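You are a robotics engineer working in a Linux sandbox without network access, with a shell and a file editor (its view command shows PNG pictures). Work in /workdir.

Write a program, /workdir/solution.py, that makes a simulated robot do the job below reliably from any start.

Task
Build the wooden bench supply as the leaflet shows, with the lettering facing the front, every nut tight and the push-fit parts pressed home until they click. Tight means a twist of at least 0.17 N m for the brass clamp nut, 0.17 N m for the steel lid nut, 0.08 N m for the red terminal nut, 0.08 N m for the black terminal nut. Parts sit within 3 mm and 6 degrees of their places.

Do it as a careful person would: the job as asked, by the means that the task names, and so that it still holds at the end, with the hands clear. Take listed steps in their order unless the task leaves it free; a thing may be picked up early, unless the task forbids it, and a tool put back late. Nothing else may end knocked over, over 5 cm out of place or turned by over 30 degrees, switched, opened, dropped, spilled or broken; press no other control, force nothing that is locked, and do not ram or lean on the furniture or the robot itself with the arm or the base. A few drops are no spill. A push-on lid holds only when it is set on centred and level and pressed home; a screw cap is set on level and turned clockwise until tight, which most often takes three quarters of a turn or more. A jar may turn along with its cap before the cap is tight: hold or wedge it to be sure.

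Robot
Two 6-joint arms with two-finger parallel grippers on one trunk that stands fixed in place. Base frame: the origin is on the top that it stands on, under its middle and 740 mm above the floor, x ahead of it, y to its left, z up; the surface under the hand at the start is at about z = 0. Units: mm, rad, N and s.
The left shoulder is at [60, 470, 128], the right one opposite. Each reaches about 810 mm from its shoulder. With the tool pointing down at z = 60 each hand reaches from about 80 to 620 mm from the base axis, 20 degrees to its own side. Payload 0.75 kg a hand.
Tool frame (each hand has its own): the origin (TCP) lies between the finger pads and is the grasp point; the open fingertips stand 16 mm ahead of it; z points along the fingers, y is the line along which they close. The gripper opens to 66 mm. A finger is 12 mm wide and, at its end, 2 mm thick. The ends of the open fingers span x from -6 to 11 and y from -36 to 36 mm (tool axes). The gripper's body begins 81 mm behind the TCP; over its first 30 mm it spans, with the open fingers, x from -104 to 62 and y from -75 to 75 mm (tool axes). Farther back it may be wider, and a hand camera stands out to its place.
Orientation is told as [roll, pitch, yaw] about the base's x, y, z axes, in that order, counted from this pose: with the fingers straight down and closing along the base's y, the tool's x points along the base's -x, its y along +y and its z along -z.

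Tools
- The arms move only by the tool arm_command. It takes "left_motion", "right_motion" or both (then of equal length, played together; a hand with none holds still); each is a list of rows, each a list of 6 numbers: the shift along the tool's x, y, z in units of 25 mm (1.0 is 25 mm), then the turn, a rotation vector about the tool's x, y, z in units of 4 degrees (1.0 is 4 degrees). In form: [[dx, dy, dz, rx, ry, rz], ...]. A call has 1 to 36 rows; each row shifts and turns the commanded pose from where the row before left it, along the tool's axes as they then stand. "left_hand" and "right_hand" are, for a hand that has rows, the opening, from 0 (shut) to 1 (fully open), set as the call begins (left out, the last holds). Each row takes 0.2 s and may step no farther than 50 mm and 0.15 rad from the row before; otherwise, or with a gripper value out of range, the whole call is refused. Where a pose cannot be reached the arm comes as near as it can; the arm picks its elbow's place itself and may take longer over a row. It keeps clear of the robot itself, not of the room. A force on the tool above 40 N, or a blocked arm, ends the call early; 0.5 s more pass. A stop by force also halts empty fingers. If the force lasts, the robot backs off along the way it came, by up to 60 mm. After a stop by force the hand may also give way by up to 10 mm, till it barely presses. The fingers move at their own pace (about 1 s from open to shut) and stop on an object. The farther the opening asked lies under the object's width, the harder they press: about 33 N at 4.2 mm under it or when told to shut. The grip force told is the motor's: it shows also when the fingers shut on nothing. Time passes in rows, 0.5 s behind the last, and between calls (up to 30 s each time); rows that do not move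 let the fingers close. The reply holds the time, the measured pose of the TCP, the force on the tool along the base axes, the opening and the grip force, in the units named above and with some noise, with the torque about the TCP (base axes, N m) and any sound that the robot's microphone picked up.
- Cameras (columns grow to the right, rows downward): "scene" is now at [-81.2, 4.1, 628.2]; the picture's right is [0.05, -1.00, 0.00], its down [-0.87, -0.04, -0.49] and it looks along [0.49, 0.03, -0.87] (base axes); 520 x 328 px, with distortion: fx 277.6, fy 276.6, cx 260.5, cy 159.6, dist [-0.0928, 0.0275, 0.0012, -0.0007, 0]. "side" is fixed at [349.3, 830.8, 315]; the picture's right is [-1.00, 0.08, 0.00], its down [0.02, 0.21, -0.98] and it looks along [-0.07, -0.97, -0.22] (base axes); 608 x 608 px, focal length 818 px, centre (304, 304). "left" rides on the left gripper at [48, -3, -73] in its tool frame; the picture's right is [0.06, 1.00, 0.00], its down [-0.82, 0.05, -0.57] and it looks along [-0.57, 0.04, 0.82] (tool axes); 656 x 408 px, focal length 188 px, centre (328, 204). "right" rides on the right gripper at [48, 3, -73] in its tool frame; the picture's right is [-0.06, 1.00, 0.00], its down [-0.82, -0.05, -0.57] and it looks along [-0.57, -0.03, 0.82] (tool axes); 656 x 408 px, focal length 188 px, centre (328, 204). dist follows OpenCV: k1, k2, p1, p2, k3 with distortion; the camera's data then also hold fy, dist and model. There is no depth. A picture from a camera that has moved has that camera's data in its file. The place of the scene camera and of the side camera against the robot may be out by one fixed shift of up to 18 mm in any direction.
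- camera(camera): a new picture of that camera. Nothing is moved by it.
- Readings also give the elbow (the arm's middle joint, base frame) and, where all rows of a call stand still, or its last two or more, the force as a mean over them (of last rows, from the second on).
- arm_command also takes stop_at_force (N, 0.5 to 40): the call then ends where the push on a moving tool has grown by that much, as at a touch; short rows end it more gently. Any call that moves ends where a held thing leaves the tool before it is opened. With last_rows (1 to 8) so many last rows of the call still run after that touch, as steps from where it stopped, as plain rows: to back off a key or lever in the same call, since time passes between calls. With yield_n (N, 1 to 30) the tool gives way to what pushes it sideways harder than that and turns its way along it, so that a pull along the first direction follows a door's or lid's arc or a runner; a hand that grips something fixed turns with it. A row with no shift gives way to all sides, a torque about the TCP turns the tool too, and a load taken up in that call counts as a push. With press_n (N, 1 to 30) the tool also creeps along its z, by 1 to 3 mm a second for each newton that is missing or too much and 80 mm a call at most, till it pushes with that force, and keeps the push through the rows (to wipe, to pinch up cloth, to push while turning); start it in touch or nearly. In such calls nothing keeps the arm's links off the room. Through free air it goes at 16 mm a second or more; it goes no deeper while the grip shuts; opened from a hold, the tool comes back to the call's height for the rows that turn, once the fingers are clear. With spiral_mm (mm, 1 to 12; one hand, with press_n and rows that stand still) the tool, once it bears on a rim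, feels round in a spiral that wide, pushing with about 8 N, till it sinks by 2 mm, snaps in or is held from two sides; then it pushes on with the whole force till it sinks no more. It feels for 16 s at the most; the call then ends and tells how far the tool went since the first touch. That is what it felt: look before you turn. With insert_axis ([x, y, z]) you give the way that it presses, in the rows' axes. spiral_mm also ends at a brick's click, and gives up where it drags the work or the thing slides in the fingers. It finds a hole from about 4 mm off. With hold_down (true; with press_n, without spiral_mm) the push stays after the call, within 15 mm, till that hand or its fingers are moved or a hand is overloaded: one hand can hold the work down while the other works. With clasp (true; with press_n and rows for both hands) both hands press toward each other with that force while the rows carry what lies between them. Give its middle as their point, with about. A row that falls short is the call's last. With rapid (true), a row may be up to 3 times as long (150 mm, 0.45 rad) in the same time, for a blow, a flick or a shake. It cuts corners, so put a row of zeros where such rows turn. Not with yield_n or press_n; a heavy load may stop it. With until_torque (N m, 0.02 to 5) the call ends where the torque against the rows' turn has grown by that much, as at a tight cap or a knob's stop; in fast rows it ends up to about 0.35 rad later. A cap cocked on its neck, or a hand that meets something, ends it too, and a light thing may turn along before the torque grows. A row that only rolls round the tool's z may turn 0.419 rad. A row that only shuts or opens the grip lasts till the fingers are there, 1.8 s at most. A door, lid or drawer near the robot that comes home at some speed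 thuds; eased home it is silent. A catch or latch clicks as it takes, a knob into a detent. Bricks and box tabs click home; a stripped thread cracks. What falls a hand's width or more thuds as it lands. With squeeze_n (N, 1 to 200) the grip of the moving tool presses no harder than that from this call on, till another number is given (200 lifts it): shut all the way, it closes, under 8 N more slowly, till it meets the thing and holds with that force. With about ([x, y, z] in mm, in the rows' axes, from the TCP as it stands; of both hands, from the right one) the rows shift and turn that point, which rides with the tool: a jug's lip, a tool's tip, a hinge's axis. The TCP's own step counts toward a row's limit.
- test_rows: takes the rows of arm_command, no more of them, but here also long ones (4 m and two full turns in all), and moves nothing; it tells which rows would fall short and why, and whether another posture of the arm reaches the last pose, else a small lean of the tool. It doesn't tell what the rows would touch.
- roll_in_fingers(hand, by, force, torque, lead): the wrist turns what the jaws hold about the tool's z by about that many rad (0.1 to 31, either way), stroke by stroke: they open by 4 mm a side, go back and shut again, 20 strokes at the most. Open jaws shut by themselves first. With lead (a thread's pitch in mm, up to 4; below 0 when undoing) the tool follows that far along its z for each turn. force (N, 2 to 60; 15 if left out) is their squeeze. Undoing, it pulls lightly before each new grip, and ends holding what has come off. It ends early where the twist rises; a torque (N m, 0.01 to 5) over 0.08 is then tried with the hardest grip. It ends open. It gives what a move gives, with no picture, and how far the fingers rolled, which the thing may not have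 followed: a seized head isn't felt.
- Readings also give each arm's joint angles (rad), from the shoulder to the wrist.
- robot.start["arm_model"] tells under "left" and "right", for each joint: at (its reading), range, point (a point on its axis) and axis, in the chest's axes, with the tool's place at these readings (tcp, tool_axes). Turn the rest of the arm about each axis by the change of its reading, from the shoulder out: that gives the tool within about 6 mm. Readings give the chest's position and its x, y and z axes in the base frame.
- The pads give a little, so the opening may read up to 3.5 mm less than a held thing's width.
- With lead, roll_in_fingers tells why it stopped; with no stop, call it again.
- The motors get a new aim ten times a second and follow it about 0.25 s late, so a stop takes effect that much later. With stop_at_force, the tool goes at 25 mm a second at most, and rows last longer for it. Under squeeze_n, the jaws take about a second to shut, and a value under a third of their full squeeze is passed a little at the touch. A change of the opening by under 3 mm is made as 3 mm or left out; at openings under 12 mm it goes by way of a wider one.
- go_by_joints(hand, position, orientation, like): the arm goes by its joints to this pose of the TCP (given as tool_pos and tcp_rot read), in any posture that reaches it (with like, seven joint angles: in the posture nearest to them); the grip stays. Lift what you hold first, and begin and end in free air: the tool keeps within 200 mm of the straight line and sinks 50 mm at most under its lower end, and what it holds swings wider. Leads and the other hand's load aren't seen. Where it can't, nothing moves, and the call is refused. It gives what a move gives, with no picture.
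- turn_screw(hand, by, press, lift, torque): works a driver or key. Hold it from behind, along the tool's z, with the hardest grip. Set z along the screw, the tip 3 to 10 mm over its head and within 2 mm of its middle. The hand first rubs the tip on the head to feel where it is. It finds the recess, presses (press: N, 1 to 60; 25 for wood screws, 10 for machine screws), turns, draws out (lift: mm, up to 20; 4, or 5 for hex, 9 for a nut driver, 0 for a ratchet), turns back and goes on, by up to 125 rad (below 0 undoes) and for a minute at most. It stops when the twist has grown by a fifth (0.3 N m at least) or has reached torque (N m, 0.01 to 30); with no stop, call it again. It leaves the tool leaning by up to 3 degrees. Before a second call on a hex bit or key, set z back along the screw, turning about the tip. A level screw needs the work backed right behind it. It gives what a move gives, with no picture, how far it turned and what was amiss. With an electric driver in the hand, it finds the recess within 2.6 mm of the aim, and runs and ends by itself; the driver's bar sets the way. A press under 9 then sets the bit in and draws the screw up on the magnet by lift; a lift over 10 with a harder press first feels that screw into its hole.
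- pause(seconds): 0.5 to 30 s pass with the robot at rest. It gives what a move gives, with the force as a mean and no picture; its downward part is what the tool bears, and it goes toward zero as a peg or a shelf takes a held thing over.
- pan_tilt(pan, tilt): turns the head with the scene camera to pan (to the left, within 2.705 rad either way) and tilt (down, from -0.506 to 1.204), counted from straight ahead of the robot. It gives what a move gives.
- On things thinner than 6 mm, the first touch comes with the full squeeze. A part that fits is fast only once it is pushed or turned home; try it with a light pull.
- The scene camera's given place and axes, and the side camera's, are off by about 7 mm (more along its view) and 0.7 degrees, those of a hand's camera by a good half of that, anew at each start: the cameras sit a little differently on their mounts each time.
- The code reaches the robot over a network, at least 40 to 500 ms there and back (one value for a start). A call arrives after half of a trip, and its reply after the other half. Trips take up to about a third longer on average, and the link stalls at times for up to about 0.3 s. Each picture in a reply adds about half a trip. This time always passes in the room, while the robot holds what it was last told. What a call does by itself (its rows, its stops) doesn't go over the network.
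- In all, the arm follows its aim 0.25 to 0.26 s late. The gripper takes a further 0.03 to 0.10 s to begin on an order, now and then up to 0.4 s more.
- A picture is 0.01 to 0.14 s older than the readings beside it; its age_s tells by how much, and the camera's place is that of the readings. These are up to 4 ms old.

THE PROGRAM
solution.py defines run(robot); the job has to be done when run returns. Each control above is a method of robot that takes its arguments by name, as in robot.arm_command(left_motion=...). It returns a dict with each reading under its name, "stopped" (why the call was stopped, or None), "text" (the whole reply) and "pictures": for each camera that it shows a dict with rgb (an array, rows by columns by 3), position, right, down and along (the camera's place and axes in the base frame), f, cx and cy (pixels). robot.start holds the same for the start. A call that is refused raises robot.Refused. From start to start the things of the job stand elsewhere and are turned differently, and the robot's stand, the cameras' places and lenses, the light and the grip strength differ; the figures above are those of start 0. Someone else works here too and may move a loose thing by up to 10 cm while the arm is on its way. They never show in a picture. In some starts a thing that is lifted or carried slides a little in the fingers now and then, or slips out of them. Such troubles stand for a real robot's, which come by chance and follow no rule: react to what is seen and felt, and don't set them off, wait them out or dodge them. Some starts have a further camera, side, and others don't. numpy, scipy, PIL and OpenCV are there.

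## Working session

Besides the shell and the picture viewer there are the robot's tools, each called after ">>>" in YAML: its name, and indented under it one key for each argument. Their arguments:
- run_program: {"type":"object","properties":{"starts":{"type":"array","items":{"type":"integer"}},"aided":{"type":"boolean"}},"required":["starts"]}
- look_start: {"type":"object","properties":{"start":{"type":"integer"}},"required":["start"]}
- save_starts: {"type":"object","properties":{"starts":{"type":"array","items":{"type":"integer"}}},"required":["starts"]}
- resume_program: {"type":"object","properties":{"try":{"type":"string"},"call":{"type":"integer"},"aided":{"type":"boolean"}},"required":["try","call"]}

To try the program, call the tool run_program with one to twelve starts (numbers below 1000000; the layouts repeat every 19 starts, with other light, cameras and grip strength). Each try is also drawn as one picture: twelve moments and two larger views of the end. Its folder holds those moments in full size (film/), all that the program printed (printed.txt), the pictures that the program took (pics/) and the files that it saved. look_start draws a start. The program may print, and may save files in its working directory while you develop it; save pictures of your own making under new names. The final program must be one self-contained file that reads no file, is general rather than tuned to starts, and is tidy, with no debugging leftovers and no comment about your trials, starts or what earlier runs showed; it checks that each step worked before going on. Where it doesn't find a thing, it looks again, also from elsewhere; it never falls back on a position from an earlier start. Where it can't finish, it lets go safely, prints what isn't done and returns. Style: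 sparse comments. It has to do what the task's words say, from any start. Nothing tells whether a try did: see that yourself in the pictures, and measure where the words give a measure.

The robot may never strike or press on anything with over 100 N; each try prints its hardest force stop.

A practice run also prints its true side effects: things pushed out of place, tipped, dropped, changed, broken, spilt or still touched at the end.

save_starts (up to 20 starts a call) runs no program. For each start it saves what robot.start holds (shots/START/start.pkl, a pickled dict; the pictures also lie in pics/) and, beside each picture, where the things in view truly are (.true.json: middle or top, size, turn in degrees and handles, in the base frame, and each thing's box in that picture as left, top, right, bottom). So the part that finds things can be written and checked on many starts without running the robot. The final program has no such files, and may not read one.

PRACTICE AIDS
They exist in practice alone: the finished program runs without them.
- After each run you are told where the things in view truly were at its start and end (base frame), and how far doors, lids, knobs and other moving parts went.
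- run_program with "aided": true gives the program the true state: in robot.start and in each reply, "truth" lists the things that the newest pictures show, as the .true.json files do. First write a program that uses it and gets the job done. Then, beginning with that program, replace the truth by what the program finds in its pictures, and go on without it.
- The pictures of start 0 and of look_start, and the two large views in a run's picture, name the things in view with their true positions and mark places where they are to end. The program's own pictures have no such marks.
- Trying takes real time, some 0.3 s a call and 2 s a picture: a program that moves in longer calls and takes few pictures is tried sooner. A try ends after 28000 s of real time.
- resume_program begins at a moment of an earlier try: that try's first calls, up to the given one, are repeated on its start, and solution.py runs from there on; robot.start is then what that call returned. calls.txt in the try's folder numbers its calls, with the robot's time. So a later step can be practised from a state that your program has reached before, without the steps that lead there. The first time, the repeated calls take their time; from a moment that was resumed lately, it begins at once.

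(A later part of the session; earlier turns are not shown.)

```bash
cd /workdir; ls; wc -l src/*.py; ls runs | tail -30
```

```text
__pycache__
an1.py
an2.py
an3.py
ba0.py
build.py
cal.py
cal0.py
cols.py
cols2.py
dall.sh
data.py
det.py
dev.py
e1.py
e10.py
e11.py
e2.py
e3.py
e4.py
e5.py
e6.py
e7.py
e8.py
e9.py
ed.py
fing0.py
fing1.py
fitall.py
fitcase.py
fitcase2.py
geo.py
jl.py
lint.py
m_old.txt
mont.py
nt.sh
off.py
p1.py
p2.py
p3.py
p4.py
pall.sh
pic.py
pics
plan_all.py
plot.py
q1.py
q2.py
q3.py
q4.py
q5.py
q6.py
q7.py
q8.py
q9.py
rc.py
rd.py
rd2.py
rec.py
res.sh
runs
shots
show.py
sk.py
solution.py
src
src_ctx10
src_ctx11
src_ctx12
src_ctx13
src_ctx14
src_ctx5
src_ctx6
src_ctx7
src_ctx8
src_ctx9
src_old
start0
t.py
t2.py
tools_truth.py
tq.py
tq2.py
tq3.py
tq4.py
tq5.py
tq6.py
tq7.py
up.py
v
xdev.py
xlib.py
xskill.py
    82 src/a_base.py
    93 src/b_kin.py
   110 src/c_shape.py
   196 src/d_view.py
   152 src/e_models.py
   156 src/f_find.py
   239 src/g_arm.py
   113 src/h_calib.py
   153 src/i_kit.py
   112 src/j_world.py
   128 src/j_zfind.py
   266 src/k_plan.py
   329 src/l_hands.py
   264 src/m_seat.py
   130 src/n_job.py
  2523 total
041_start161
041_start162
041_start163
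041_start164
041_start166
041_start167
042_start173
042_start174
042_start175
042_start176
042_start177
042_start179
042_start181
042_start183
042_start185
042_start186
042_start187
042_start188
043_start190
043_start192
043_start195
043_start196
043_start197
043_start198
043_start199
043_start200
043_start201
043_start204
043_start206
043_start207
```

```bash
cd /workdir; cp -r src src_ctx15; cat src/a_base.py src/g_arm.py src/j_world.py
```

```text
"""Builds the wooden bench supply with two arms, guided by the hand cameras."""
import contextlib
import copy
import functools
import itertools

import cv2
import numpy as np
from scipy.optimize import least_squares
from scipy.spatial.transform import Rotation

DEG = np.pi / 180
X, Y, Z = np.eye(3)
DOWN = np.diag([-1.0, 1.0, -1.0])
norm = np.linalg.norm


def unit(v):
    return np.asarray(v, float) / max(norm(v), 1e-9)


def rot(v):
    return cv2.Rodrigues(np.asarray(v, float))[0]


def rotvec(R):
    return Rotation.from_matrix(R[:3, :3]).as_rotvec()


def frame(p=(0, 0, 0), R=None):
    T = np.eye(4)
    T[:3, 3] = p
    if R is not None:
        T[:3, :3] = R[:3, :3]
    return T


def spin(axis, degrees):
    return frame(R=rot(np.asarray(axis, float) * degrees * DEG))


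def shift(x=0.0, y=0.0, z=0.0):
    return frame((x, y, z))


def inv(T):
    return frame(-T[:3, :3].T @ T[:3, 3], T[:3, :3].T)


def apply(T, points):
    return np.asarray(points, float) @ T[:3, :3].T + T[:3, 3]


def nudge(T, d):
    """Shifts and turns a pose about its own origin, in the outer frame's axes."""
    return frame(T[:3, 3] + d[:3], rot(d[3:]) @ T[:3, :3])


def gap6(A, B):
    """The nudge that takes pose A to pose B."""
    return np.r_[B[:3, 3] - A[:3, 3], rotvec(B[:3, :3] @ A[:3, :3].T)]


def raised(T, mm):
    return shift(z=mm) @ T


def wrap(a, period=360.0):
    return (a + period / 2) % period - period / 2


def heading(v):
    return np.arctan2(v[1], v[0]) / DEG


def tilt_of(v, axis=Z):
    return np.arccos(np.clip(unit(v) @ unit(axis), -1, 1)) / DEG


def lean(a, b):
    """The least rotation that takes direction a to direction b."""
    return rot(unit(np.cross(a, b)) * tilt_of(a, b) * DEG)
# ---------------------------------------------------------------- driving an arm

STIFFNESS = 200000.0


class Trouble(Exception):
    """A step did not work out."""


class Link:
    """The robot and its newest readings."""

    def __init__(self, robot):
        self.robot, self.reply, self.awaited = robot, robot.start, None

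    def ask(self, control, **arguments):
        """Calls a control, and marks the awaited part as fast if it is heard to click."""
        try:
            reply = getattr(self.robot, control)(**arguments)
        except self.robot.Refused as error:
            raise Trouble(f'{control} was refused: {error}')
        if self.awaited and any(sound in reply['text'] for sound in ('click', 'snap')):
            self.awaited.fast = True
        return reply

    def call(self, control, **arguments):
        self.reply = self.ask(control, **arguments)
        return self.reply

    def picture(self, camera):
        return self.ask('camera', camera=camera)['pictures'][camera]


class Arm:
    """One arm. Its poses are true ones: the readings plus the calibrated joint offsets."""

    def __init__(self, link, hand):
        self.link, self.hand = link, hand
        self.offsets, self.mount, self.gains = np.zeros(6), np.eye(4), np.ones(3)
        self.camera = inv(self.read_pose()) @ View(link.reply['pictures'][hand]).pose
        self.aim, self.held, self.hold, self.width = self.reading(), None, None, 0.0
        self.drags, self.clarity = [], 0.0

    def get(self, name):
        return np.array(self.link.reply[f'{self.hand}_{name}'])

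    def read_pose(self):
        return frame(self.get('tool_pos'), Rotation.from_euler('xyz', self.get('tcp_rot')).as_matrix() @ DOWN)

    def reading(self):
        q = joints(self.hand, self.read_pose())
        return np.delete(self.get('joint angles'), 2) if q is None else q

    @property
    def q(self):
        return self.reading() + self.offsets

    @property
    def pose(self):
        return forward(self.hand, self.q)

    @property
    def gap(self):
        return self.width if self.held else float(self.get('finger_gap'))

    @property
    def parked(self):
        return norm(gap6(self.pose, home(self.hand))[:3]) < 30

    @property
    def bulk(self):
        return [(fingers(round(self.gap)), self.pose), (gripper_body(), self.pose)]

    def friction(self, q):
        """How far each motor's aim must lead before the joint follows; at the shoulder it grows with the load."""
        reach = UPPER * np.sin(q[1] + CRANK) + FORE / 2 * np.sin(q[1] + q[2])
        return np.array([4.0, 2.8 + 0.024 * abs(reach), 4.0, 2.0, 1.5, 4.0]) / 1000

    def solve(self, T):
        if slack(self.hand, T) < -0.2:
            raise Trouble(f'the {self.hand} arm cannot reach {T[:3, 3].round()}')
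        return joints(self.hand, T)

    def send(self, rows, aim, **options):
        """One call of the arm; tells whether nothing stopped it, and raises Trouble if the held part is gone."""
        reply = self.link.call('arm_command', **{f'{self.hand}_motion': np.array(rows).tolist()}, **options)
        stopped = reply['stopped'] or 'out of reach' in reply['text']
        self.aim = self.reading() if stopped else aim
        if self.held and self.get('finger_gap') < max(0.8 * self.width - 3, 0.5):
            part, self.held = self.held, None
            part.lose()
            raise Trouble(f'the {part.name} slipped out of the fingers')
        return not stopped

    def play(self, aims, **options):
        """Sends the motors through some joint aims, one row each; tells whether nothing stopped them."""
        aims = np.clip(aims, JOINT_LOW + 0.01, JOINT_HIGH - 0.01)
        aims = [q for a, b in zip([self.aim, *aims], aims) for q in self.leg(a, b, 48.0, 0.145)]
        for k in range(0, len(aims), 36):
            chain = [self.aim, *aims[k:k + 36]]
            poses = [forward(self.hand, q) for q in chain]
            steps = [inv(A) @ B for A, B in zip(poses, poses[1:])]
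            if not self.send([[*(D[:3, 3] / 25), *(rotvec(D) / (4 * DEG))] for D in steps], chain[-1], **options):
                return False
        return True

    def follow(self, path, free=True, **options):
        """Takes the joints along a path, with each aim ahead by the joint's friction."""
        last, lead, aims = self.q, self.aim - self.reading(), []
        way, friction = np.zeros(6), self.friction(path[-1])
        for q in path:
            moves = np.abs(q - last) > 0.0005 + 0.1 * friction
            way, last = np.where(moves, np.sign(q - last), way), np.where(moves, q, last)
            aims.append(last - self.offsets + np.where(way == 0, lead, way * friction))
        done = self.play(aims + aims[-1:], **options)
        if free and self.link.reply['stopped']:
            raise Trouble(f'the {self.hand} arm met something')
        if done and free:
            lead = self.aim - self.reading()
            self.aim -= np.where(way == 0, lead - np.clip(lead, -friction, friction), 0.8 * (lead - way * friction))
        return done

    def leg(self, start, goal, mm, rad):
        """Joint angles from start to goal, in steps that shift and turn the tool by no more than this."""
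        count, excess = 1, 1.0
        while excess >= 1:
            count = int(np.ceil(count * excess))
            path = np.linspace(start, goal, count + 1)
            frames = [forward(self.hand, q) for q in path]
            steps = np.array([gap6(A, B) for A, B in zip(frames, frames[1:])])
            excess = max(norm(steps[:, :3], axis=1).max() / mm, norm(steps[:, 3:], axis=1).max() / rad,
                         np.abs(path[1] - path[0]).max() / (1.2 * rad)) + 1e-6
        return list(path[1:])

    def joint_path(self, poses, pace):
        goals = [self.solve(T) for T in poses]
        return [q for a, b in zip([self.q, *goals], goals) for q in self.leg(a, b, pace, 0.12)]

    def move(self, *poses, pace=36.0, **options):
        """Goes through some poses, resting at each so that no corner is cut."""
        goals, path = [self.solve(T) for T in poses], []
        for a, b in zip([self.q, *goals], goals):
            path += [a, a][:len(path)] + self.leg(a, b, pace, 0.12)
        return self.follow(path, **options)

    def line(self, T, pace=8.0, **options):
        start = self.pose
        way = gap6(start, T)
        count = int(max(norm(way[:3]) / pace, norm(way[3:]) / 0.1)) + 1
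        return self.follow([self.solve(nudge(start, way * (k + 1) / count)) for k in range(count)], **options)

    def lift(self, mm, pace=6.0):
        self.line(within_reach(self.hand, raised(self.pose, mm), OVERSTRETCHED), pace)

    def settle(self, T, within=0.9):
        for _ in range(4):
            if norm(gap6(self.pose @ shift(z=12), T @ shift(z=12))[:3]) > within:
                self.follow([self.solve(T)])

    def fine_step(self, T, point):
        """The step of the shoulder and the wrist that brings a point of the tool and its heading to pose T."""
        spot, q, which = shift(*point), self.q, [1, 3, 4, 5]
        for _ in range(2):
            here, J = forward(self.hand, q), jacobian(self.hand, q)[:, which]
            J = np.r_[J[:3] + np.cross(J[3:].T, here[:3, :3] @ point).T, J[5:]]
            q[which] += np.linalg.solve(J, gap6(here @ spot, T @ spot)[[0, 1, 2, 5]])
        return q - self.q, -1 / J[2, 0]

    def close_in(self, T, point=(0, 0, 12), above=0.0, within=0.4, tries=6):
        """Comes down to some height over a pose, on the arc along which the shoulder alone reaches it."""
        q = self.solve(T)
        per_mm = self.fine_step(T, point)[1] * np.eye(6)[1]
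        for _ in range(3):
            self.follow(self.leg(self.q, q - per_mm * (above + 5), 4.0, 0.1))
            if np.abs(self.fine_step(T, point)[0][3:5]).max() < 0.015:
                break
        for k in range(tries):
            step = self.fine_step(T, point)[0] - per_mm * above
            aside, high = 215 * norm(step[3:5]), step[1] / per_mm[1]
            if aside < within * (1 + 0.1 * k) and -1.2 < high < 0.8 or self.get('ft_force')[2] > 7:
                break
            step[1] *= not -1.2 < high < 0.8
            self.follow([self.q + step])
        return 215 * norm(self.fine_step(T, point)[0][3:5])

    def dip(self, mm, newtons=0.0, wiggle=0.0, gap=None):
        """Lowers the tool by the shoulder alone, and on by what makes it push, while the wrist circles and twists by some mm."""
        J = jacobian(self.hand, self.q)
        lever = -J[2, 1]
        step = np.eye(6)[1] * (mm / lever + newtons * lever / STIFFNESS)
        path = [self.q + step * k for k in np.linspace(0, 1, min(int(abs(step[1] * lever) / 2), 6) + 2)[1:]]
        for k in range(1, 22 * (wiggle > 0)):
            size = wiggle * min(k / 11, 1, (21 - k) / 3)
            aside = np.linalg.solve(J[:2, 3:5], size * np.array([np.cos(k * 0.9), np.sin(k * 0.9)]))
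            path.append(self.q + step + np.r_[0, 0, 0, aside, 0.02 * size * np.sin(k * 1.3)])
        if gap is None:
            return self.follow(path, free=False)
        return self.follow([self.q] + path, free=False, **{f'{self.hand}_hand': gap / 66})

    def relax(self):
        """Takes back whatever the motors push with."""
        rest = 0.3 * self.friction(self.q)
        self.play([self.reading() + np.clip(self.aim - self.reading(), -rest, rest)] * 2)

    def roll(self, to, pace=0.4, gap=None, still=0, **options):
        """Sets the grip, then turns the last joint alone to a clockwise angle; tells whether nothing stopped it."""
        way = to - SIDE[self.hand] * self.aim[5]
        count = min(int(abs(way) / pace) + 1, 32)
        rows = [[0, 0, 0, 0, 0, way / count / (4 * DEG)]] * count
        rows += [[0] * 6] * still
        if gap is not None:
            rows, options[f'{self.hand}_hand'] = [[0] * 6] * 2 + rows, gap / 66
        return self.send(rows, np.r_[self.aim[:5], SIDE[self.hand] * to], **options)

    @property
    def rolled(self):
        return SIDE[self.hand] * self.reading()[5]

    @property
    def twist(self):
        """The clockwise torque that the last joint gives."""
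        return -self.get('wrist_torque') @ self.read_pose()[:3, 2]

    def grip(self, gap, **options):
        self.play([self.aim], **{f'{self.hand}_hand': float(np.clip(gap / 66, 0, 1))}, **options)
        return float(self.get('finger_gap'))

    def look(self):
        view = View(self.link.picture(self.hand), self.gains)
        view.arm, view.gap = self, round(self.gap * 2) / 2
        view.reading = joints(self.hand, view.pose @ inv(self.camera))
        return self.locate(view)

    def locate(self, view):
        """Places a view by the present calibration and marks the fingers in it."""
        view.tool = forward(self.hand, view.reading + self.offsets)
        view.pose = view.tool @ self.mount @ self.camera
        view.hide([(fingers(view.gap), view.tool)])
        return view
# ---------------------------------------------------------------- clearance and paths

MARGIN = 14.0


@functools.lru_cache(None)
def hand_points(gap):
    """Points on the gripper, and the berth that each one needs."""
    points = np.r_[fingers(gap).skin(3.0), gripper_body().skin(9.0)]
    return points, 0.4 + 0.04 * (16.5 - points[:, 2])


class World:
    """What is known of the things on the table."""

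    def __init__(self):
        self.case, self.parts = kit()
        self.rack, self.stand = Thing('rack', rack_solids()), Thing('stand', stand_solids())
        self.stand.pose = np.eye(4)
        self.things = [self.case, *self.parts, self.rack, self.stand]
        self.members, self.case_start = ((), self.case.shape), None

    def part(self, name):
        return next(part for part in self.parts if part.name == name)

    def work(self):
        """The case with all that is fixed to it, as one shape."""
        members = tuple(p for p in self.parts if p.done)
        if members != self.members[0]:
            solids = [s.moved(inv(self.case.pose) @ t.pose) for t in (self.case, *members) for s in t.shape.solids]
            self.members = members, Shape(solids)
        return self.members[1]

    def add_fixture(self, name, solids):
        self.things.append(Thing(name, solids))
        self.things[-1].pose = np.eye(4)

    def placed(self, *without):
        """(shape, pose) of every thing whose place is known and that no hand holds."""
        return [(t.shape, t.pose) for t in self.things
                if t.local is not None and t not in without and not isinstance(t.parent, Arm)]

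    def near(self, point, reach, *without):
        return [(s, T) for s, T in self.placed(*without) if norm(apply(T, s.middle) - point) < s.radius + reach]

    def loose(self, near, reach):
        """The other parts that lie about within reach of a thing, the nearest first."""
        gaps = [(p.shape.distance(apply(inv(p.pose) @ near.pose, near.shape.skin(5.0)), reach).min(), p)
                for p in self.parts if p is not near and p.local is not None and p.parent is None]
        return [p for gap, p in sorted(gaps, key=lambda g: g[0]) if gap < reach]

    def alike(self, part):
        """The other parts of about its size whose places are known."""
        return [p for p in self.parts if p is not part and p.local is not None and abs(p.shape.radius - part.shape.radius) < 4]

    @staticmethod
    def rise(thing, T, shape, P):
        """How far a thing must rise from pose T to lie on top of a shape at pose P."""
        points = apply(T, thing.shape.skin(5.0))
        sky = points.mean(0) + 3000 * Z
        depth = shape.cast(apply(inv(P), sky), (points - sky) @ P[:3, :3])[0]
        return 3000 * (1 - np.percentile(np.minimum(depth, 1), 4))

    def support(self, thing, T):
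        others = self.near(apply(T, thing.shape.middle), thing.shape.radius, thing)
        return max((self.rise(thing, T, shape, P) for shape, P in others), default=0.0)

    def covers(self, part):
        """The loose parts that lie on a part."""
        return [p for p in self.loose(part, 8.0)
                if p.middle[2] > part.middle[2] + 2 and self.rise(part, part.pose, p.shape, p.pose) > 0]

    @staticmethod
    def rooms(points, berth, obstacles):
        """The spare room between some points and the table and each obstacle."""
        middle = (points.min(0) + points.max(0)) / 2
        reach = norm(points - middle, axis=1).max() + 28
        return np.array([(points[:, 2] - berth).min()] + [
            (shape.distance(apply(inv(T), points), 28.0) - berth).min()
            for shape, T in obstacles if norm(apply(T, shape.middle) - middle) < reach + shape.radius])

    def hand_rooms(self, T, gap, obstacles, held=None):
        points, berth = hand_points(round(gap))
        if held:
            skin = apply(held.local, held.shape.skin(5.0))
            points, berth = np.r_[points, skin], np.r_[berth, np.full(len(skin), 2.0)]
        return self.rooms(apply(T, points), berth, obstacles)

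    def room(self, arm, T, obstacles):
        return self.hand_rooms(T, arm.gap, obstacles, arm.held).min()

    def route(self, arm, goal, more=()):
        """Poses that lead an arm to the goal clear of everything; near the ends it may be as close as they are."""
        obstacles, start = [*self.placed(), *more], arm.pose
        ends = [(T[:3, 3], self.room(arm, T, obstacles)) for T in (start, goal)]
        best, most = [], -np.inf
        for rise in (None, 0, 35, 70, 110, 160):
            level = max(start[2, 3], goal[2, 3]) + (rise or 0)
            via = [] if rise is None else [within_reach(arm.hand, raised(T, level - T[2, 3]))
                                           for T in (start, goal) if level > T[2, 3] + 1]
            if all(slack(arm.hand, T) > -0.1 for T in via):
                spare = np.inf
                for T in (forward(arm.hand, q) for q in arm.joint_path(via + [goal], 14.0)):
                    needed = min(MARGIN, *(r - 1.5 + 0.5 * norm(T[:2, 3] - p[:2]) for p, r in ends))
                    spare = min(spare, self.room(arm, T, obstacles) - needed)
                    if spare < min(most, 0):
                        break
                if spare > most:
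                    best, most = via, spare
                if spare >= 0:
                    break
        return best + [goal]
```

```bash
cd /workdir; cat src/k_plan.py src/j_zfind.py
```

```text
# ---------------------------------------------------------------- choosing grips

LEANS = (0, 7, -7, 14, -14, 21, -21, 28, -28, 35, -35, 42, -42)
SPARE, ROLL = 13, 2.8


class Grip:
    """A way to hold a part: the tool's pose in the part's frame, the width held, and a cost."""

    def __init__(self, point, axis, approach, width, cost, pad):
        R = np.c_[np.cross(axis, approach), axis, approach]
        self.point, self.width, self.cost = point, width, cost
        self.pose = frame(point - R @ (pad, 0, 12), R)
        self.opening = min(width + SPARE, 66)


def grips(part, pinches, down=-Z, leans=LEANS, pad=2.0):
    """Grips that come from the direction down, in the part's frame, leaning about their closing axis."""
    found = []
    for rank, (point, axes, width) in enumerate(pinches):
        for axis in (sign * a for a in axes for sign in SIDES if abs(a @ down) < 0.35):
            straight = unit(down - (down @ axis) * axis)
            found += [Grip(np.array(point, float), axis, rot(axis * a * DEG) @ straight, width,
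                           0.7 * rank + 0.1 * abs(a) + 3 * abs(axis @ down), pad) for a in leans]
    return found


def turning_grips(part, P, Q):
    """Grips that can lift a part from pose P and lay it down in pose Q."""
    far = tilt_of(P[2, :3], Q[2, :3]) > 45
    found = grips(part, [*part.pinches, *part.low, *part.spare], -unit(P[2, :3] + Q[2, :3]), LEANS[:5] if far else LEANS)
    return [g for g in found if max(abs(T[2, :3] @ g.pose[:3, 1]) for T in (P, Q)) < 0.3]


@functools.lru_cache(None)
def seat_grips(part):
    return grips(part, part.pinches, leans=(0,), pad=0.0) if part.way == 'screw' else grips(part, part.pinches, leans=LEANS[:-2])


def press_grips(part):
    """Poses of the nearly shut fingertips just over the top of a part, toward its higher end unless it is a push fit."""
    (_, y, _), axes, width = part.pinches[0]
    slope = (inv(part.seated) @ part.pose)[2] / DEG
    y = {'lid': y, 'board': 11 * np.clip(slope[1] / 2, -1, 1)}.get(part.name, 0)
    end = 0.6 * part.shape.corners[:, 0].max()
    places = [0] if part.way == 'push' else [end * np.clip(slope[0], -1, 1), np.copysign(end, slope[0])]
    tops = [100 - part.shape.cast(np.array([x + 1e-3, y + 1e-3, 100.0]), -Z[None])[0][0] for x in places]
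    axes = axes if part.way == 'push' else [X, Y][:1 + (width > 6)]
    return grips(part, [((x, y, top + 8), axes, 5) for x, top in zip(places, tops)], leans=LEANS[:7], pad=3.8)


def reach_cost(hand, T, rise=25, roll=0.0, stretched=STRETCHED):
    """What it costs an arm to work at a pose and above it; infinite out of reach."""
    least = min(slack(hand, T, stretched), slack(hand, raised(T, rise), stretched))
    return np.inf if least < 0 else 10 * max(0.15 - least, 0) + 0.2 * abs(joints(hand, T)[5] - roll)


def stretch(nut, seat):
    """How far the nearer arm has to stretch from shoulder to wrist to hold a nut over its seat."""
    return min(norm(seat[:3, 3] + Z * (HAND + nut.entry + 35) - shoulder(hand)) for hand in SIDE)


def cheapest(options, more):
    """The option of least cost among (cost, ...), where more(option) adds a slow part to the cost."""
    best, least = None, np.inf
    for option in sorted(options, key=lambda o: o[0]):
        if option[0] >= least:
            break
        cost = option[0] + more(*option[1:])
        if cost < least:
            best, least = option[1:], cost
    return least, best


def few(options, more, count):
    """For each arm, the first few of some (cost, arm, ...) whose slow cost is finite, with that cost added."""
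    found = []
    for option in sorted(options, key=lambda o: o[0]):
        if option[0] < np.inf and sum(f[1] is option[1] for f in found) < count:
            found += [(option[0] + cost, *option[1:]) for cost in [more(*option[1:])] if cost < np.inf]
    return found


def backed(T, mm):
    return T @ shift(z=-mm)


class Planner:
    def __init__(self, world, arms):
        self.world, self.arms, self.failed = world, arms, []

    def crowding(self, part, P, grip, opening):
        """The cost of coming down on a part at pose P with a grip; infinite if the hand would hit something."""
        obstacles, cost = self.world.placed(part), 0.0
        for rise in (0, 12, 30, 60):
            T = raised(P @ grip.pose, rise)
            rooms = self.world.hand_rooms(T, opening, obstacles)
            if min(rooms.min(), self.world.hand_rooms(T, opening, [(part.shape, P)]).min()) < 0:
                return np.inf
            cost = max(cost, 0.06 * (np.maximum(6 - rooms, 0) ** 2).sum())
        gaps = np.array([gap6(T, P @ grip.pose) for T in self.failed]).reshape(-1, 6) / (20, 20, 20, 0.3, 0.3, 0.3)
        tried = np.exp(-(gaps ** 2).sum(1)).sum()
        return np.inf if tried > 1.3 else cost + 6 * tried + 0.15 * max(tilt_of(T[:3, 2], -Z) - 42, 0)

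    def pick_cost(self, part, grip, P=None):
        return self.crowding(part, part.pose if P is None else P, grip, grip.opening)

    def seating(self, arm, part, grip):
        """The cost of seating a part held with a grip, and the best turn."""
        roll = -ROLL * SIDE[arm.hand] * (part.way == 'screw')
        seats = {turn: raised(part.host.pose @ part.seat @ spin(Z, turn), part.drop) for turn in part.turns}
        far = part.way == 'screw' and stretch(part, seats[0]) > 590
        rise, limit = (part.entry + 9 - part.drop, OVERSTRETCHED) if far else (part.entry + 12, STRETCHED)
        options = [(reach_cost(arm.hand, S @ grip.pose, rise, roll, limit), turn) for turn, S in seats.items()]
        return cheapest(options, lambda turn: self.crowding(part, seats[turn], grip, grip.width + 9))

    def direct(self, part):
        """The best (arm, grip) that takes a part from where it stands straight to its seat."""
        if tilt_of(part.pose[:3, 2]) > 30:
            return np.inf, None
        limits = (15, 0.0, OVERSTRETCHED) if part.way == 'screw' and part.engaged else ()
        options = [(g.cost + reach_cost(arm.hand, part.pose @ g.pose, *limits), arm, g) for arm in self.arms for g in seat_grips(part)]

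        def more(arm, grip):
            cost = self.seating(arm, part, grip)[0]
            return cost + self.pick_cost(part, grip) if cost < np.inf else cost
        return cheapest(options, more)

    def finals(self, part, count=4):
        """Some good (cost, arm, grip) for seating a part."""
        options = [(g.cost, arm, g) for arm in self.arms for g in seat_grips(part)]
        if part.turns is ANY_TURN:
            options = [o for o in options if abs(o[2].pose[1, 1]) > 0.999]
        return few(options, lambda arm, grip: self.seating(arm, part, grip)[0], count)

    def picks(self, part, P, among, count=4):
        """Some good (cost, arm, grip) for lifting a part from pose P."""
        options = [(g.cost + reach_cost(arm.hand, P @ g.pose), arm, g) for arm in self.arms for g in among]
        return few(options, lambda arm, grip: self.pick_cost(part, grip, P), count)

    def meeting(self, part, giver, given, taken):
        """The cost of passing a part from one grip to another, and the part's pose for it."""
        least = np.inf
        for (a, gap_a), (b, gap_b) in itertools.permutations(((given, given.opening), (taken, taken.opening))):
            body = [(s, a.pose) for s in (fingers(round(a.width)), gripper_body())]
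            for back, gap in ((0, b.width), (0, gap_b), (12, gap_b), (35, gap_b)):
                points, berth = hand_points(round(gap))
                points = apply(backed(b.pose, back), points)
                least = min(least, *((s.distance(apply(inv(T), points)) - 2 * berth + 0.8).min() for s, T in body))
        if least < 0.5:
            return np.inf, None
        taker, = [arm for arm in self.arms if arm is not giver]
        across, down = unit(given.pose[:3, 2] - taken.pose[:3, 2]), unit(given.pose[:3, 2] + taken.pose[:3, 2])
        level = np.c_[Y * SIDE[giver.hand], -Z, -X * SIDE[giver.hand]] @ np.c_[across, down, np.cross(across, down)].T
        poses = [shift(x, 0, 215) @ spin(Z, a) @ spin(Y, b) @ frame(R=level)
                 for x in (170, 240) for a, b in itertools.product((0, -25, 25), repeat=2)]
        costs = [reach_cost(giver.hand, H @ given.pose) + reach_cost(taker.hand, H @ taken.pose) for H in poses]
        return min(costs) + 0.3 * max(5 - least, 0) ** 2, poses[np.argmin(costs)]

    def handover(self, part, held=None):
        """The best (giver, its grip, the taker's grip, meeting pose) for a part that lies loose, or is held as (arm, grip)."""
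        for count in (10, 40):
            picks = [(0, *held)] if held else self.picks(part, part.pose, grips(part, part.low, -part.pose[2, :3]), count + 4)
            finals = self.finals(part, count)
            options = [(a + b, giver, given, taken) for a, giver, given in picks for b, taker, taken in finals if taker is not giver]
            best = cheapest(options, lambda *option: self.meeting(part, *option)[0])[1]
            if best:
                return (*best, self.meeting(part, *best)[1])
        return None

    def spots(self, part):
        """Places on the table with room around a part."""
        grid = np.mgrid[90:430:20, -420:421:20, 10:11].reshape(3, -1).T.astype(float)
        room = np.min([shape.distance(apply(inv(T), grid), 150.0) for shape, T in self.world.placed(part)], 0) - part.shape.radius
        far = norm(grid[:, None] - [shoulder(hand) for hand in SIDE], axis=2).min(1)
        room = np.min([room, np.full(len(grid), 45), far - 215, norm(grid, axis=1) - 115], 0) - 0.2 * np.maximum(far - 480, 0)
        found = []
        for k in np.argsort(-room + 0.03 * np.abs(grid[:, 1])):
            if room[k] > 14 and len(found) < 24 and all(norm(grid[k] - p) > 45 for _, p in found):
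                found.append((0.08 * (45 - room[k]), grid[k]))
        return [(cost, shift(*p[:2])) for cost, p in found]

    def staging(self, part, rest, then=None):
        """The best (arm, grip, pose) for laying a part down in a rest, where one of some (cost, arm, grip) can take it next."""
        picks, options = self.picks(part, part.pose, turning_grips(part, part.pose, rest)), []
        for (cost, spot), yaw in itertools.product(self.spots(part) if picks else (), range(0, 360, 30)):
            Q = spot @ spin(Z, yaw) @ rest
            steps = [min(((c + reach_cost(arm.hand, Q @ g.pose), arm, g) for c, arm, g in among), key=lambda o: o[0])
                     for among in (picks, then) if among]
            options.append((cost + sum(step[0] for step in steps), *steps[0][1:], Q, steps[-1][2]))
        cost, best = cheapest(options, lambda arm, grip, Q, after: sum(self.pick_cost(part, g, Q) for g in (grip, after)))
        return cost, best and best[:3]

    def aside(self, part):
        return self.staging(part, part.grounded(part.nearest_rest(part.pose)))

    def resting(self, arm):
        """The best pose for laying down the part that an arm holds, as it is held."""
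        part, hold = arm.held, copy.copy(arm.hold)
        hold.pose, rests = inv(part.local), [*part.rests, part.grounded(part.pose)]
        places = [(cost + 10 * (rest is rests[-1]), spot @ spin(Z, yaw) @ rest)
                  for cost, spot in self.spots(part) for yaw in range(0, 360, 45) for rest in rests]
        options = [(cost + reach_cost(arm.hand, Q @ hold.pose), Q) for cost, Q in [*places, (2, part.last_seen)]]
        return cheapest(options, lambda Q: min(self.pick_cost(part, g, Q) for g in (hold, arm.hold)))[1]

    def closer(self, part):
        """The best (arm, grip, pose) that leaves a part easier to take for its seat."""
        rests = [part.grounded(part.nearest_rest(part.pose)), *part.rests]
        rests = [R for R in rests if tilt_of(R[2, :3], part.pose[2, :3]) < 105]
        for rest in sorted(rests, key=lambda R: tilt_of(R[:3, 2]) // 60 + tilt_of(R[2, :3], part.pose[2, :3]) / 200):
            if tilt_of(rest[:3, 2]) < 30:
                then = self.finals(part)
            elif part.low:
                takers = {taker for _, taker, _ in self.finals(part, 1)}
                then = [(g.cost, arm, g) for arm in self.arms if takers - {arm} for g in grips(part, part.low, -rest[2, :3], (0, 21, -21))]
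            else:
                better = min((R for R in part.rests if tilt_of(R[2, :3], rest[2, :3]) < 105), key=lambda R: tilt_of(R[:3, 2]))
                then = [(g.cost, arm, g) for arm in self.arms for g in turning_grips(part, rest, better)]
            cost, best = self.staging(part, rest, sorted(then, key=lambda o: o[0])[:8])
            if best:
                return cost, best
        return np.inf, None

    def lookout(self, watcher, arm):
        """A pose from which one hand sees the face of the panel that the other lowers."""
        part = arm.held
        own, options = heading(shoulder(watcher.hand) - part.middle), []
        for turn, far, pitch in itertools.product(range(-75, 76, 15), (170, 200, 240), (-10, -25)):
            out = rot(Z * (own + turn) * DEG) @ X
            T = tool(part.middle + far * out + 30 * Z, own + turn + 180, pitch)
            options.append((reach_cost(watcher.hand, T) + far / 50 + 2 / (0.1 + abs(out @ part.pose[:3, 1])), T))
        obstacles = [*self.world.placed(), *((shape, raised(T, -z)) for shape, T in arm.bulk for z in (0, 35, 70))]
        return cheapest(options, lambda T: 0 if self.world.hand_rooms(T, 66, obstacles).min() > MARGIN else np.inf)[1]

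    def strain(self, C):
        """How far the seats still to be reached lie beyond the arms' easy reach, with the case at pose C."""
        seats = [(part, C @ (np.eye(4) if part.host is self.world.case else part.host.seat) @ part.seat)
                 for part in self.world.parts if part.way == 'screw' and not part.done]
        return sum(max(stretch(*seat) - 578, 0) for seat in seats)

    def case_move(self):
        """(arm, grip, pose) for sliding the case within reach, or None if that gains nothing."""
        case, lid = self.world.case, self.world.part('lid')
        if self.strain(case.pose) < (25 if lid.done else 8):
            return None
        loose = [(t.shape, t.pose) for t in self.world.things if t.local is not None and t.parent is None and t is not case]
        rim = case.shape.skin(6.0)
        rim = np.r_[rim, rim[rim[:, 2] < 5] * (1, 1, 0) + Z * 8][(np.abs(np.r_[rim, rim[rim[:, 2] < 5]][:, :2]) > (74, 84)).any(1)]
        steps = [np.array([x, y, 0, 0, 0, a * DEG]) for x in range(-42, 15, 7) for y in range(-42, 43, 7) for a in (0, -8, 8, -16, 16)]
        before = gap6(self.world.case_start, case.pose)
        steps = [d for d in steps if norm((before + d)[:2]) <= max(40, norm(before[:2]))
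                 and abs(before[5] + d[5]) <= max(20 * DEG, abs(before[5]))]
        options = [(self.strain(nudge(case.pose, d)) + 0.05 * norm(d[:3]) + 8 * abs(d[5]), d) for d in steps]

        def room(T):
            return min(shape.distance(apply(inv(P) @ T, rim)).min() for shape, P in loose)

        needed = min(room(case.pose) - 0.5, 7)
        cost, best = cheapest(options, lambda d: 0 if all(room(nudge(case.pose, d * k)) > needed for k in (1, 0.66, 0.33)) else np.inf)
        if cost > self.strain(case.pose) - 3:
            return None
        goal = nudge(case.pose, best[0])
        pinches = [(apply(lid.seat, point), *more) for point, *more in lid.pinches] if lid.done else case.pinches
        picks = [(c + reach_cost(arm.hand, goal @ g.pose), arm, g) for c, arm, g in self.picks(case, case.pose, grips(case, pinches))]
        cost, best = cheapest(picks, lambda arm, grip: self.pick_cost(case, grip, goal))
        return best and (*best, goal)
# ---------------------------------------------------------------- finding things

FOUND = 0.3


def best(options):
    return max(options, key=lambda option: option[0])


def prefer(likely, other, share):
    """The likelier of two (score, pose), unless it scores less than a share of the other."""
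    return likely if likely[0] > share * other[0] else other


class Finder:
    """Finds things in calibrated views, given what the world already knows."""

    def __init__(self, world, views, area=AREA):
        self.world, self.views, self.area = world, views, area
        self.mosaics, self.masked = {}, views

    def mask(self, *without):
        """Leaves the known things out of the search, but for those on which others may lie."""
        self.mosaics, self.masked = {}, [copy.copy(view) for view in self.views]
        for view in self.masked:
            view.hide([(fingers(view.gap), view.tool), *self.world.placed(*without)])

    def mosaic(self, level):
        if level not in self.mosaics:
            self.mosaics[level] = Mosaic(self.masked, level, self.area)
        return self.mosaics[level]

    def judge(self, thing, guess, mm=6.0, tilt=3.0, high=2.0):
        """Fits a thing near a guessed pose; returns a score and the pose."""
        middle = apply(guess, thing.shape.middle)
        views = nearest_views(self.views, middle, 0.7 * thing.shape.radius, 4)
        if not views:
            return 0.0, guess
        others = self.world.near(middle, thing.shape.radius + 60, thing)
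        prior = belief((mm, mm, high), (tilt, tilt, 0.1 if thing.looks_round(guess) else 10))
        span = int(np.clip(1.1 * mm * views[0].f / norm(views[0].pose[:3, 3] - middle), 6, 10))
        fit = Fit(thing.shape, views, guess, prior, others, (span, span // 2, 2), spacing=max(1.5, thing.shape.radius / 30))
        inside, around = colour_match(views, thing.shape, fit.pose, others)
        score, top = (fit.score + inside) / 2 * around, apply(fit.pose, thing.shape.middle) + 8 * Z
        if thing.name in ('lid nut', 'knob') and thing.looks_round(fit.pose) and top[2] < 50:
            bored = thing.name == 'lid nut' or fit.pose[2, 2] < 0
            score *= 1 if shows_bore(views, top) == bored else 0.4
        if thing.name == 'capacitor' and ends_swapped(views, fit.pose):
            score *= 0.7
        return score, fit.pose

    def settle(self, thing, T, turns=(0,), steps=(0 * Z,)):
        """The best fit among poses like T that are turned and shifted, lying on the table or on what is there."""
        middle = apply(T, thing.shape.middle)
        guesses = [shift(*middle + step) @ spin(Z, turn) @ shift(*-middle) @ T for turn in turns for step in steps]
        return best(self.judge(thing, raised(guess, z)) for guess in guesses for z in {0.0, self.world.support(thing, guess)})

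    def polish(self, thing, score, T):
        """Looks for a better fit close to a rough one."""
        rack = self.world.rack
        if thing.thin and rack.local is not None and norm(gap6(rack.pose @ thing.racked, T)[:3]) < 25:
            slots = [shift(*S[:2, 3], thing.racked[2, 3]) @ spin(Z, heading(S[:3, 0])) for S in (rack.pose @ thing.racked, T)]
            return prefer(best(self.judge(thing, S @ shift(x), 4.0, 1.0, 0.3) for S in slots for x in (0, 5, -5)), (score, T), 0.6)
        if not thing.rests or tilt_of(thing.nearest_rest(T)[2, :3], T[2, :3]) > 40:
            return best([(score, T), *(self.judge(thing, shift(*d) @ T) for d in 3 * np.array([X, -X, Y, -Y]))])
        if not thing.looks_round(T):
            turns = (12, -12, 90, -90) if thing.shape.radius < 35 else (4, -4)
            score, T = best([(score, T), self.settle(thing, thing.nearest_rest(T), turns)])
            score, T = prefer((score, T), self.settle(thing, thing.nearest_rest(T), (180,)), 0.95)
        score, T = best([(score, T), self.settle(thing, thing.nearest_rest(T), (0,), 3 * np.array([X, -X, Y, -Y]))])
        return prefer(self.judge(thing, thing.nearest_rest(T), 3.0, 0.2), (score, T), 0.9)

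    def candidates(self, thing, rests, floor=0):
        """Some (score, pose) at which a thing may lie."""
        found = []
        if thing.racked is not None and self.world.rack.local is not None:
            offsets = (0, 6, -6, 12, -12, 18, -18) if thing.thin and thing.last_seen is not None else (0,)
            score, T = best(self.judge(thing, self.world.rack.pose @ thing.racked @ shift(y=y)) for y in offsets)
            found.append((1.3 * score, T))
        for rest in rests:
            yaws = (0,) if thing.looks_round(rest) else range(0, 360, 6 if thing.shape.radius > 45 else 15)
            level = floor + min(round(apply(rest, thing.shape.middle)[2] / 6) * 6, 12)
            spots = self.mosaic(level).search(thing.shape, rest, yaws, 9 if len(yaws) == 1 else 4)
            fits = [self.settle(thing, T, (0, 180)[:len(yaws)]) for score, T in spots if score > 0.3 * spots[0][0]]
            found += [(score * (1 if rest is rests[0] else 0.85), T) for score, T in fits]
        return found

    def assign(self, options):
        """Gives each thing the best of its (score, thing, pose) that no likelier one claims."""
        taken = []
        for score, thing, T in sorted(options, key=lambda o: -o[0]):
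            middle = apply(T, thing.shape.middle)
            if score > 0.6 * FOUND and thing not in taken and all(norm((middle - t.middle)[:2]) > 16 for t in taken):
                score, T = self.polish(thing, score, T)
                if score > FOUND:
                    thing.attach(None, T)
                    taken.append(thing)

    def find_all(self):
        """Finds whatever is still missing in the way it usually lies, the large things first."""
        world = self.world
        for things in ([world.rack], *([p for p in world.parts if p.shape.radius > r] for r in (100, 50, 28, 0))):
            things = [t for t in things if t.local is None]
            if things:
                self.mask(world.rack)
                self.assign([(score, t, T) for t in things for score, T in self.candidates(t, t.rests[:1])])

    def find(self, part):
        """Finds a part that may lie in any way, on the table or on the work."""
        self.mask(self.world.rack)
        found = self.candidates(part, part.rests)
        if part.last_seen is not None:
            found += [self.judge(part, part.last_seen)]
            found += [self.judge(part, raised(part.seated, z)) for z in np.arange(0, part.entry + 1, 4)]
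        if max((score for score, _ in found), default=0) < 1.5 * FOUND:
            found += [(0.9 * score, T) for score, T in self.candidates(part, part.falls)]
            self.mosaics, self.masked = {}, self.views
            found += self.candidates(part, part.rests, 76 if self.world.part('lid').done else 18)
        self.assign([(score * self.credit(part, T), part, T) for score, T in found])

    def credit(self, part, T):
        """How far a find may be trusted: not where another loose part lies, and less where such a find proved wrong."""
        middle = apply(T, part.shape.middle)
        if any(norm(middle - p.middle) < 10 for p in self.world.alike(part)) or any(
                p.shape.distance(apply(inv(p.pose), [middle]))[0] < 1 for p in self.world.parts
                if p is not part and p.local is not None and p.parent is None):
            return 0.0
        return 0.5 ** sum(norm(middle - apply(P, part.shape.middle)) < 10 and tilt_of(P[2, :3], T[2, :3]) < 30 for P in part.phantoms)
```

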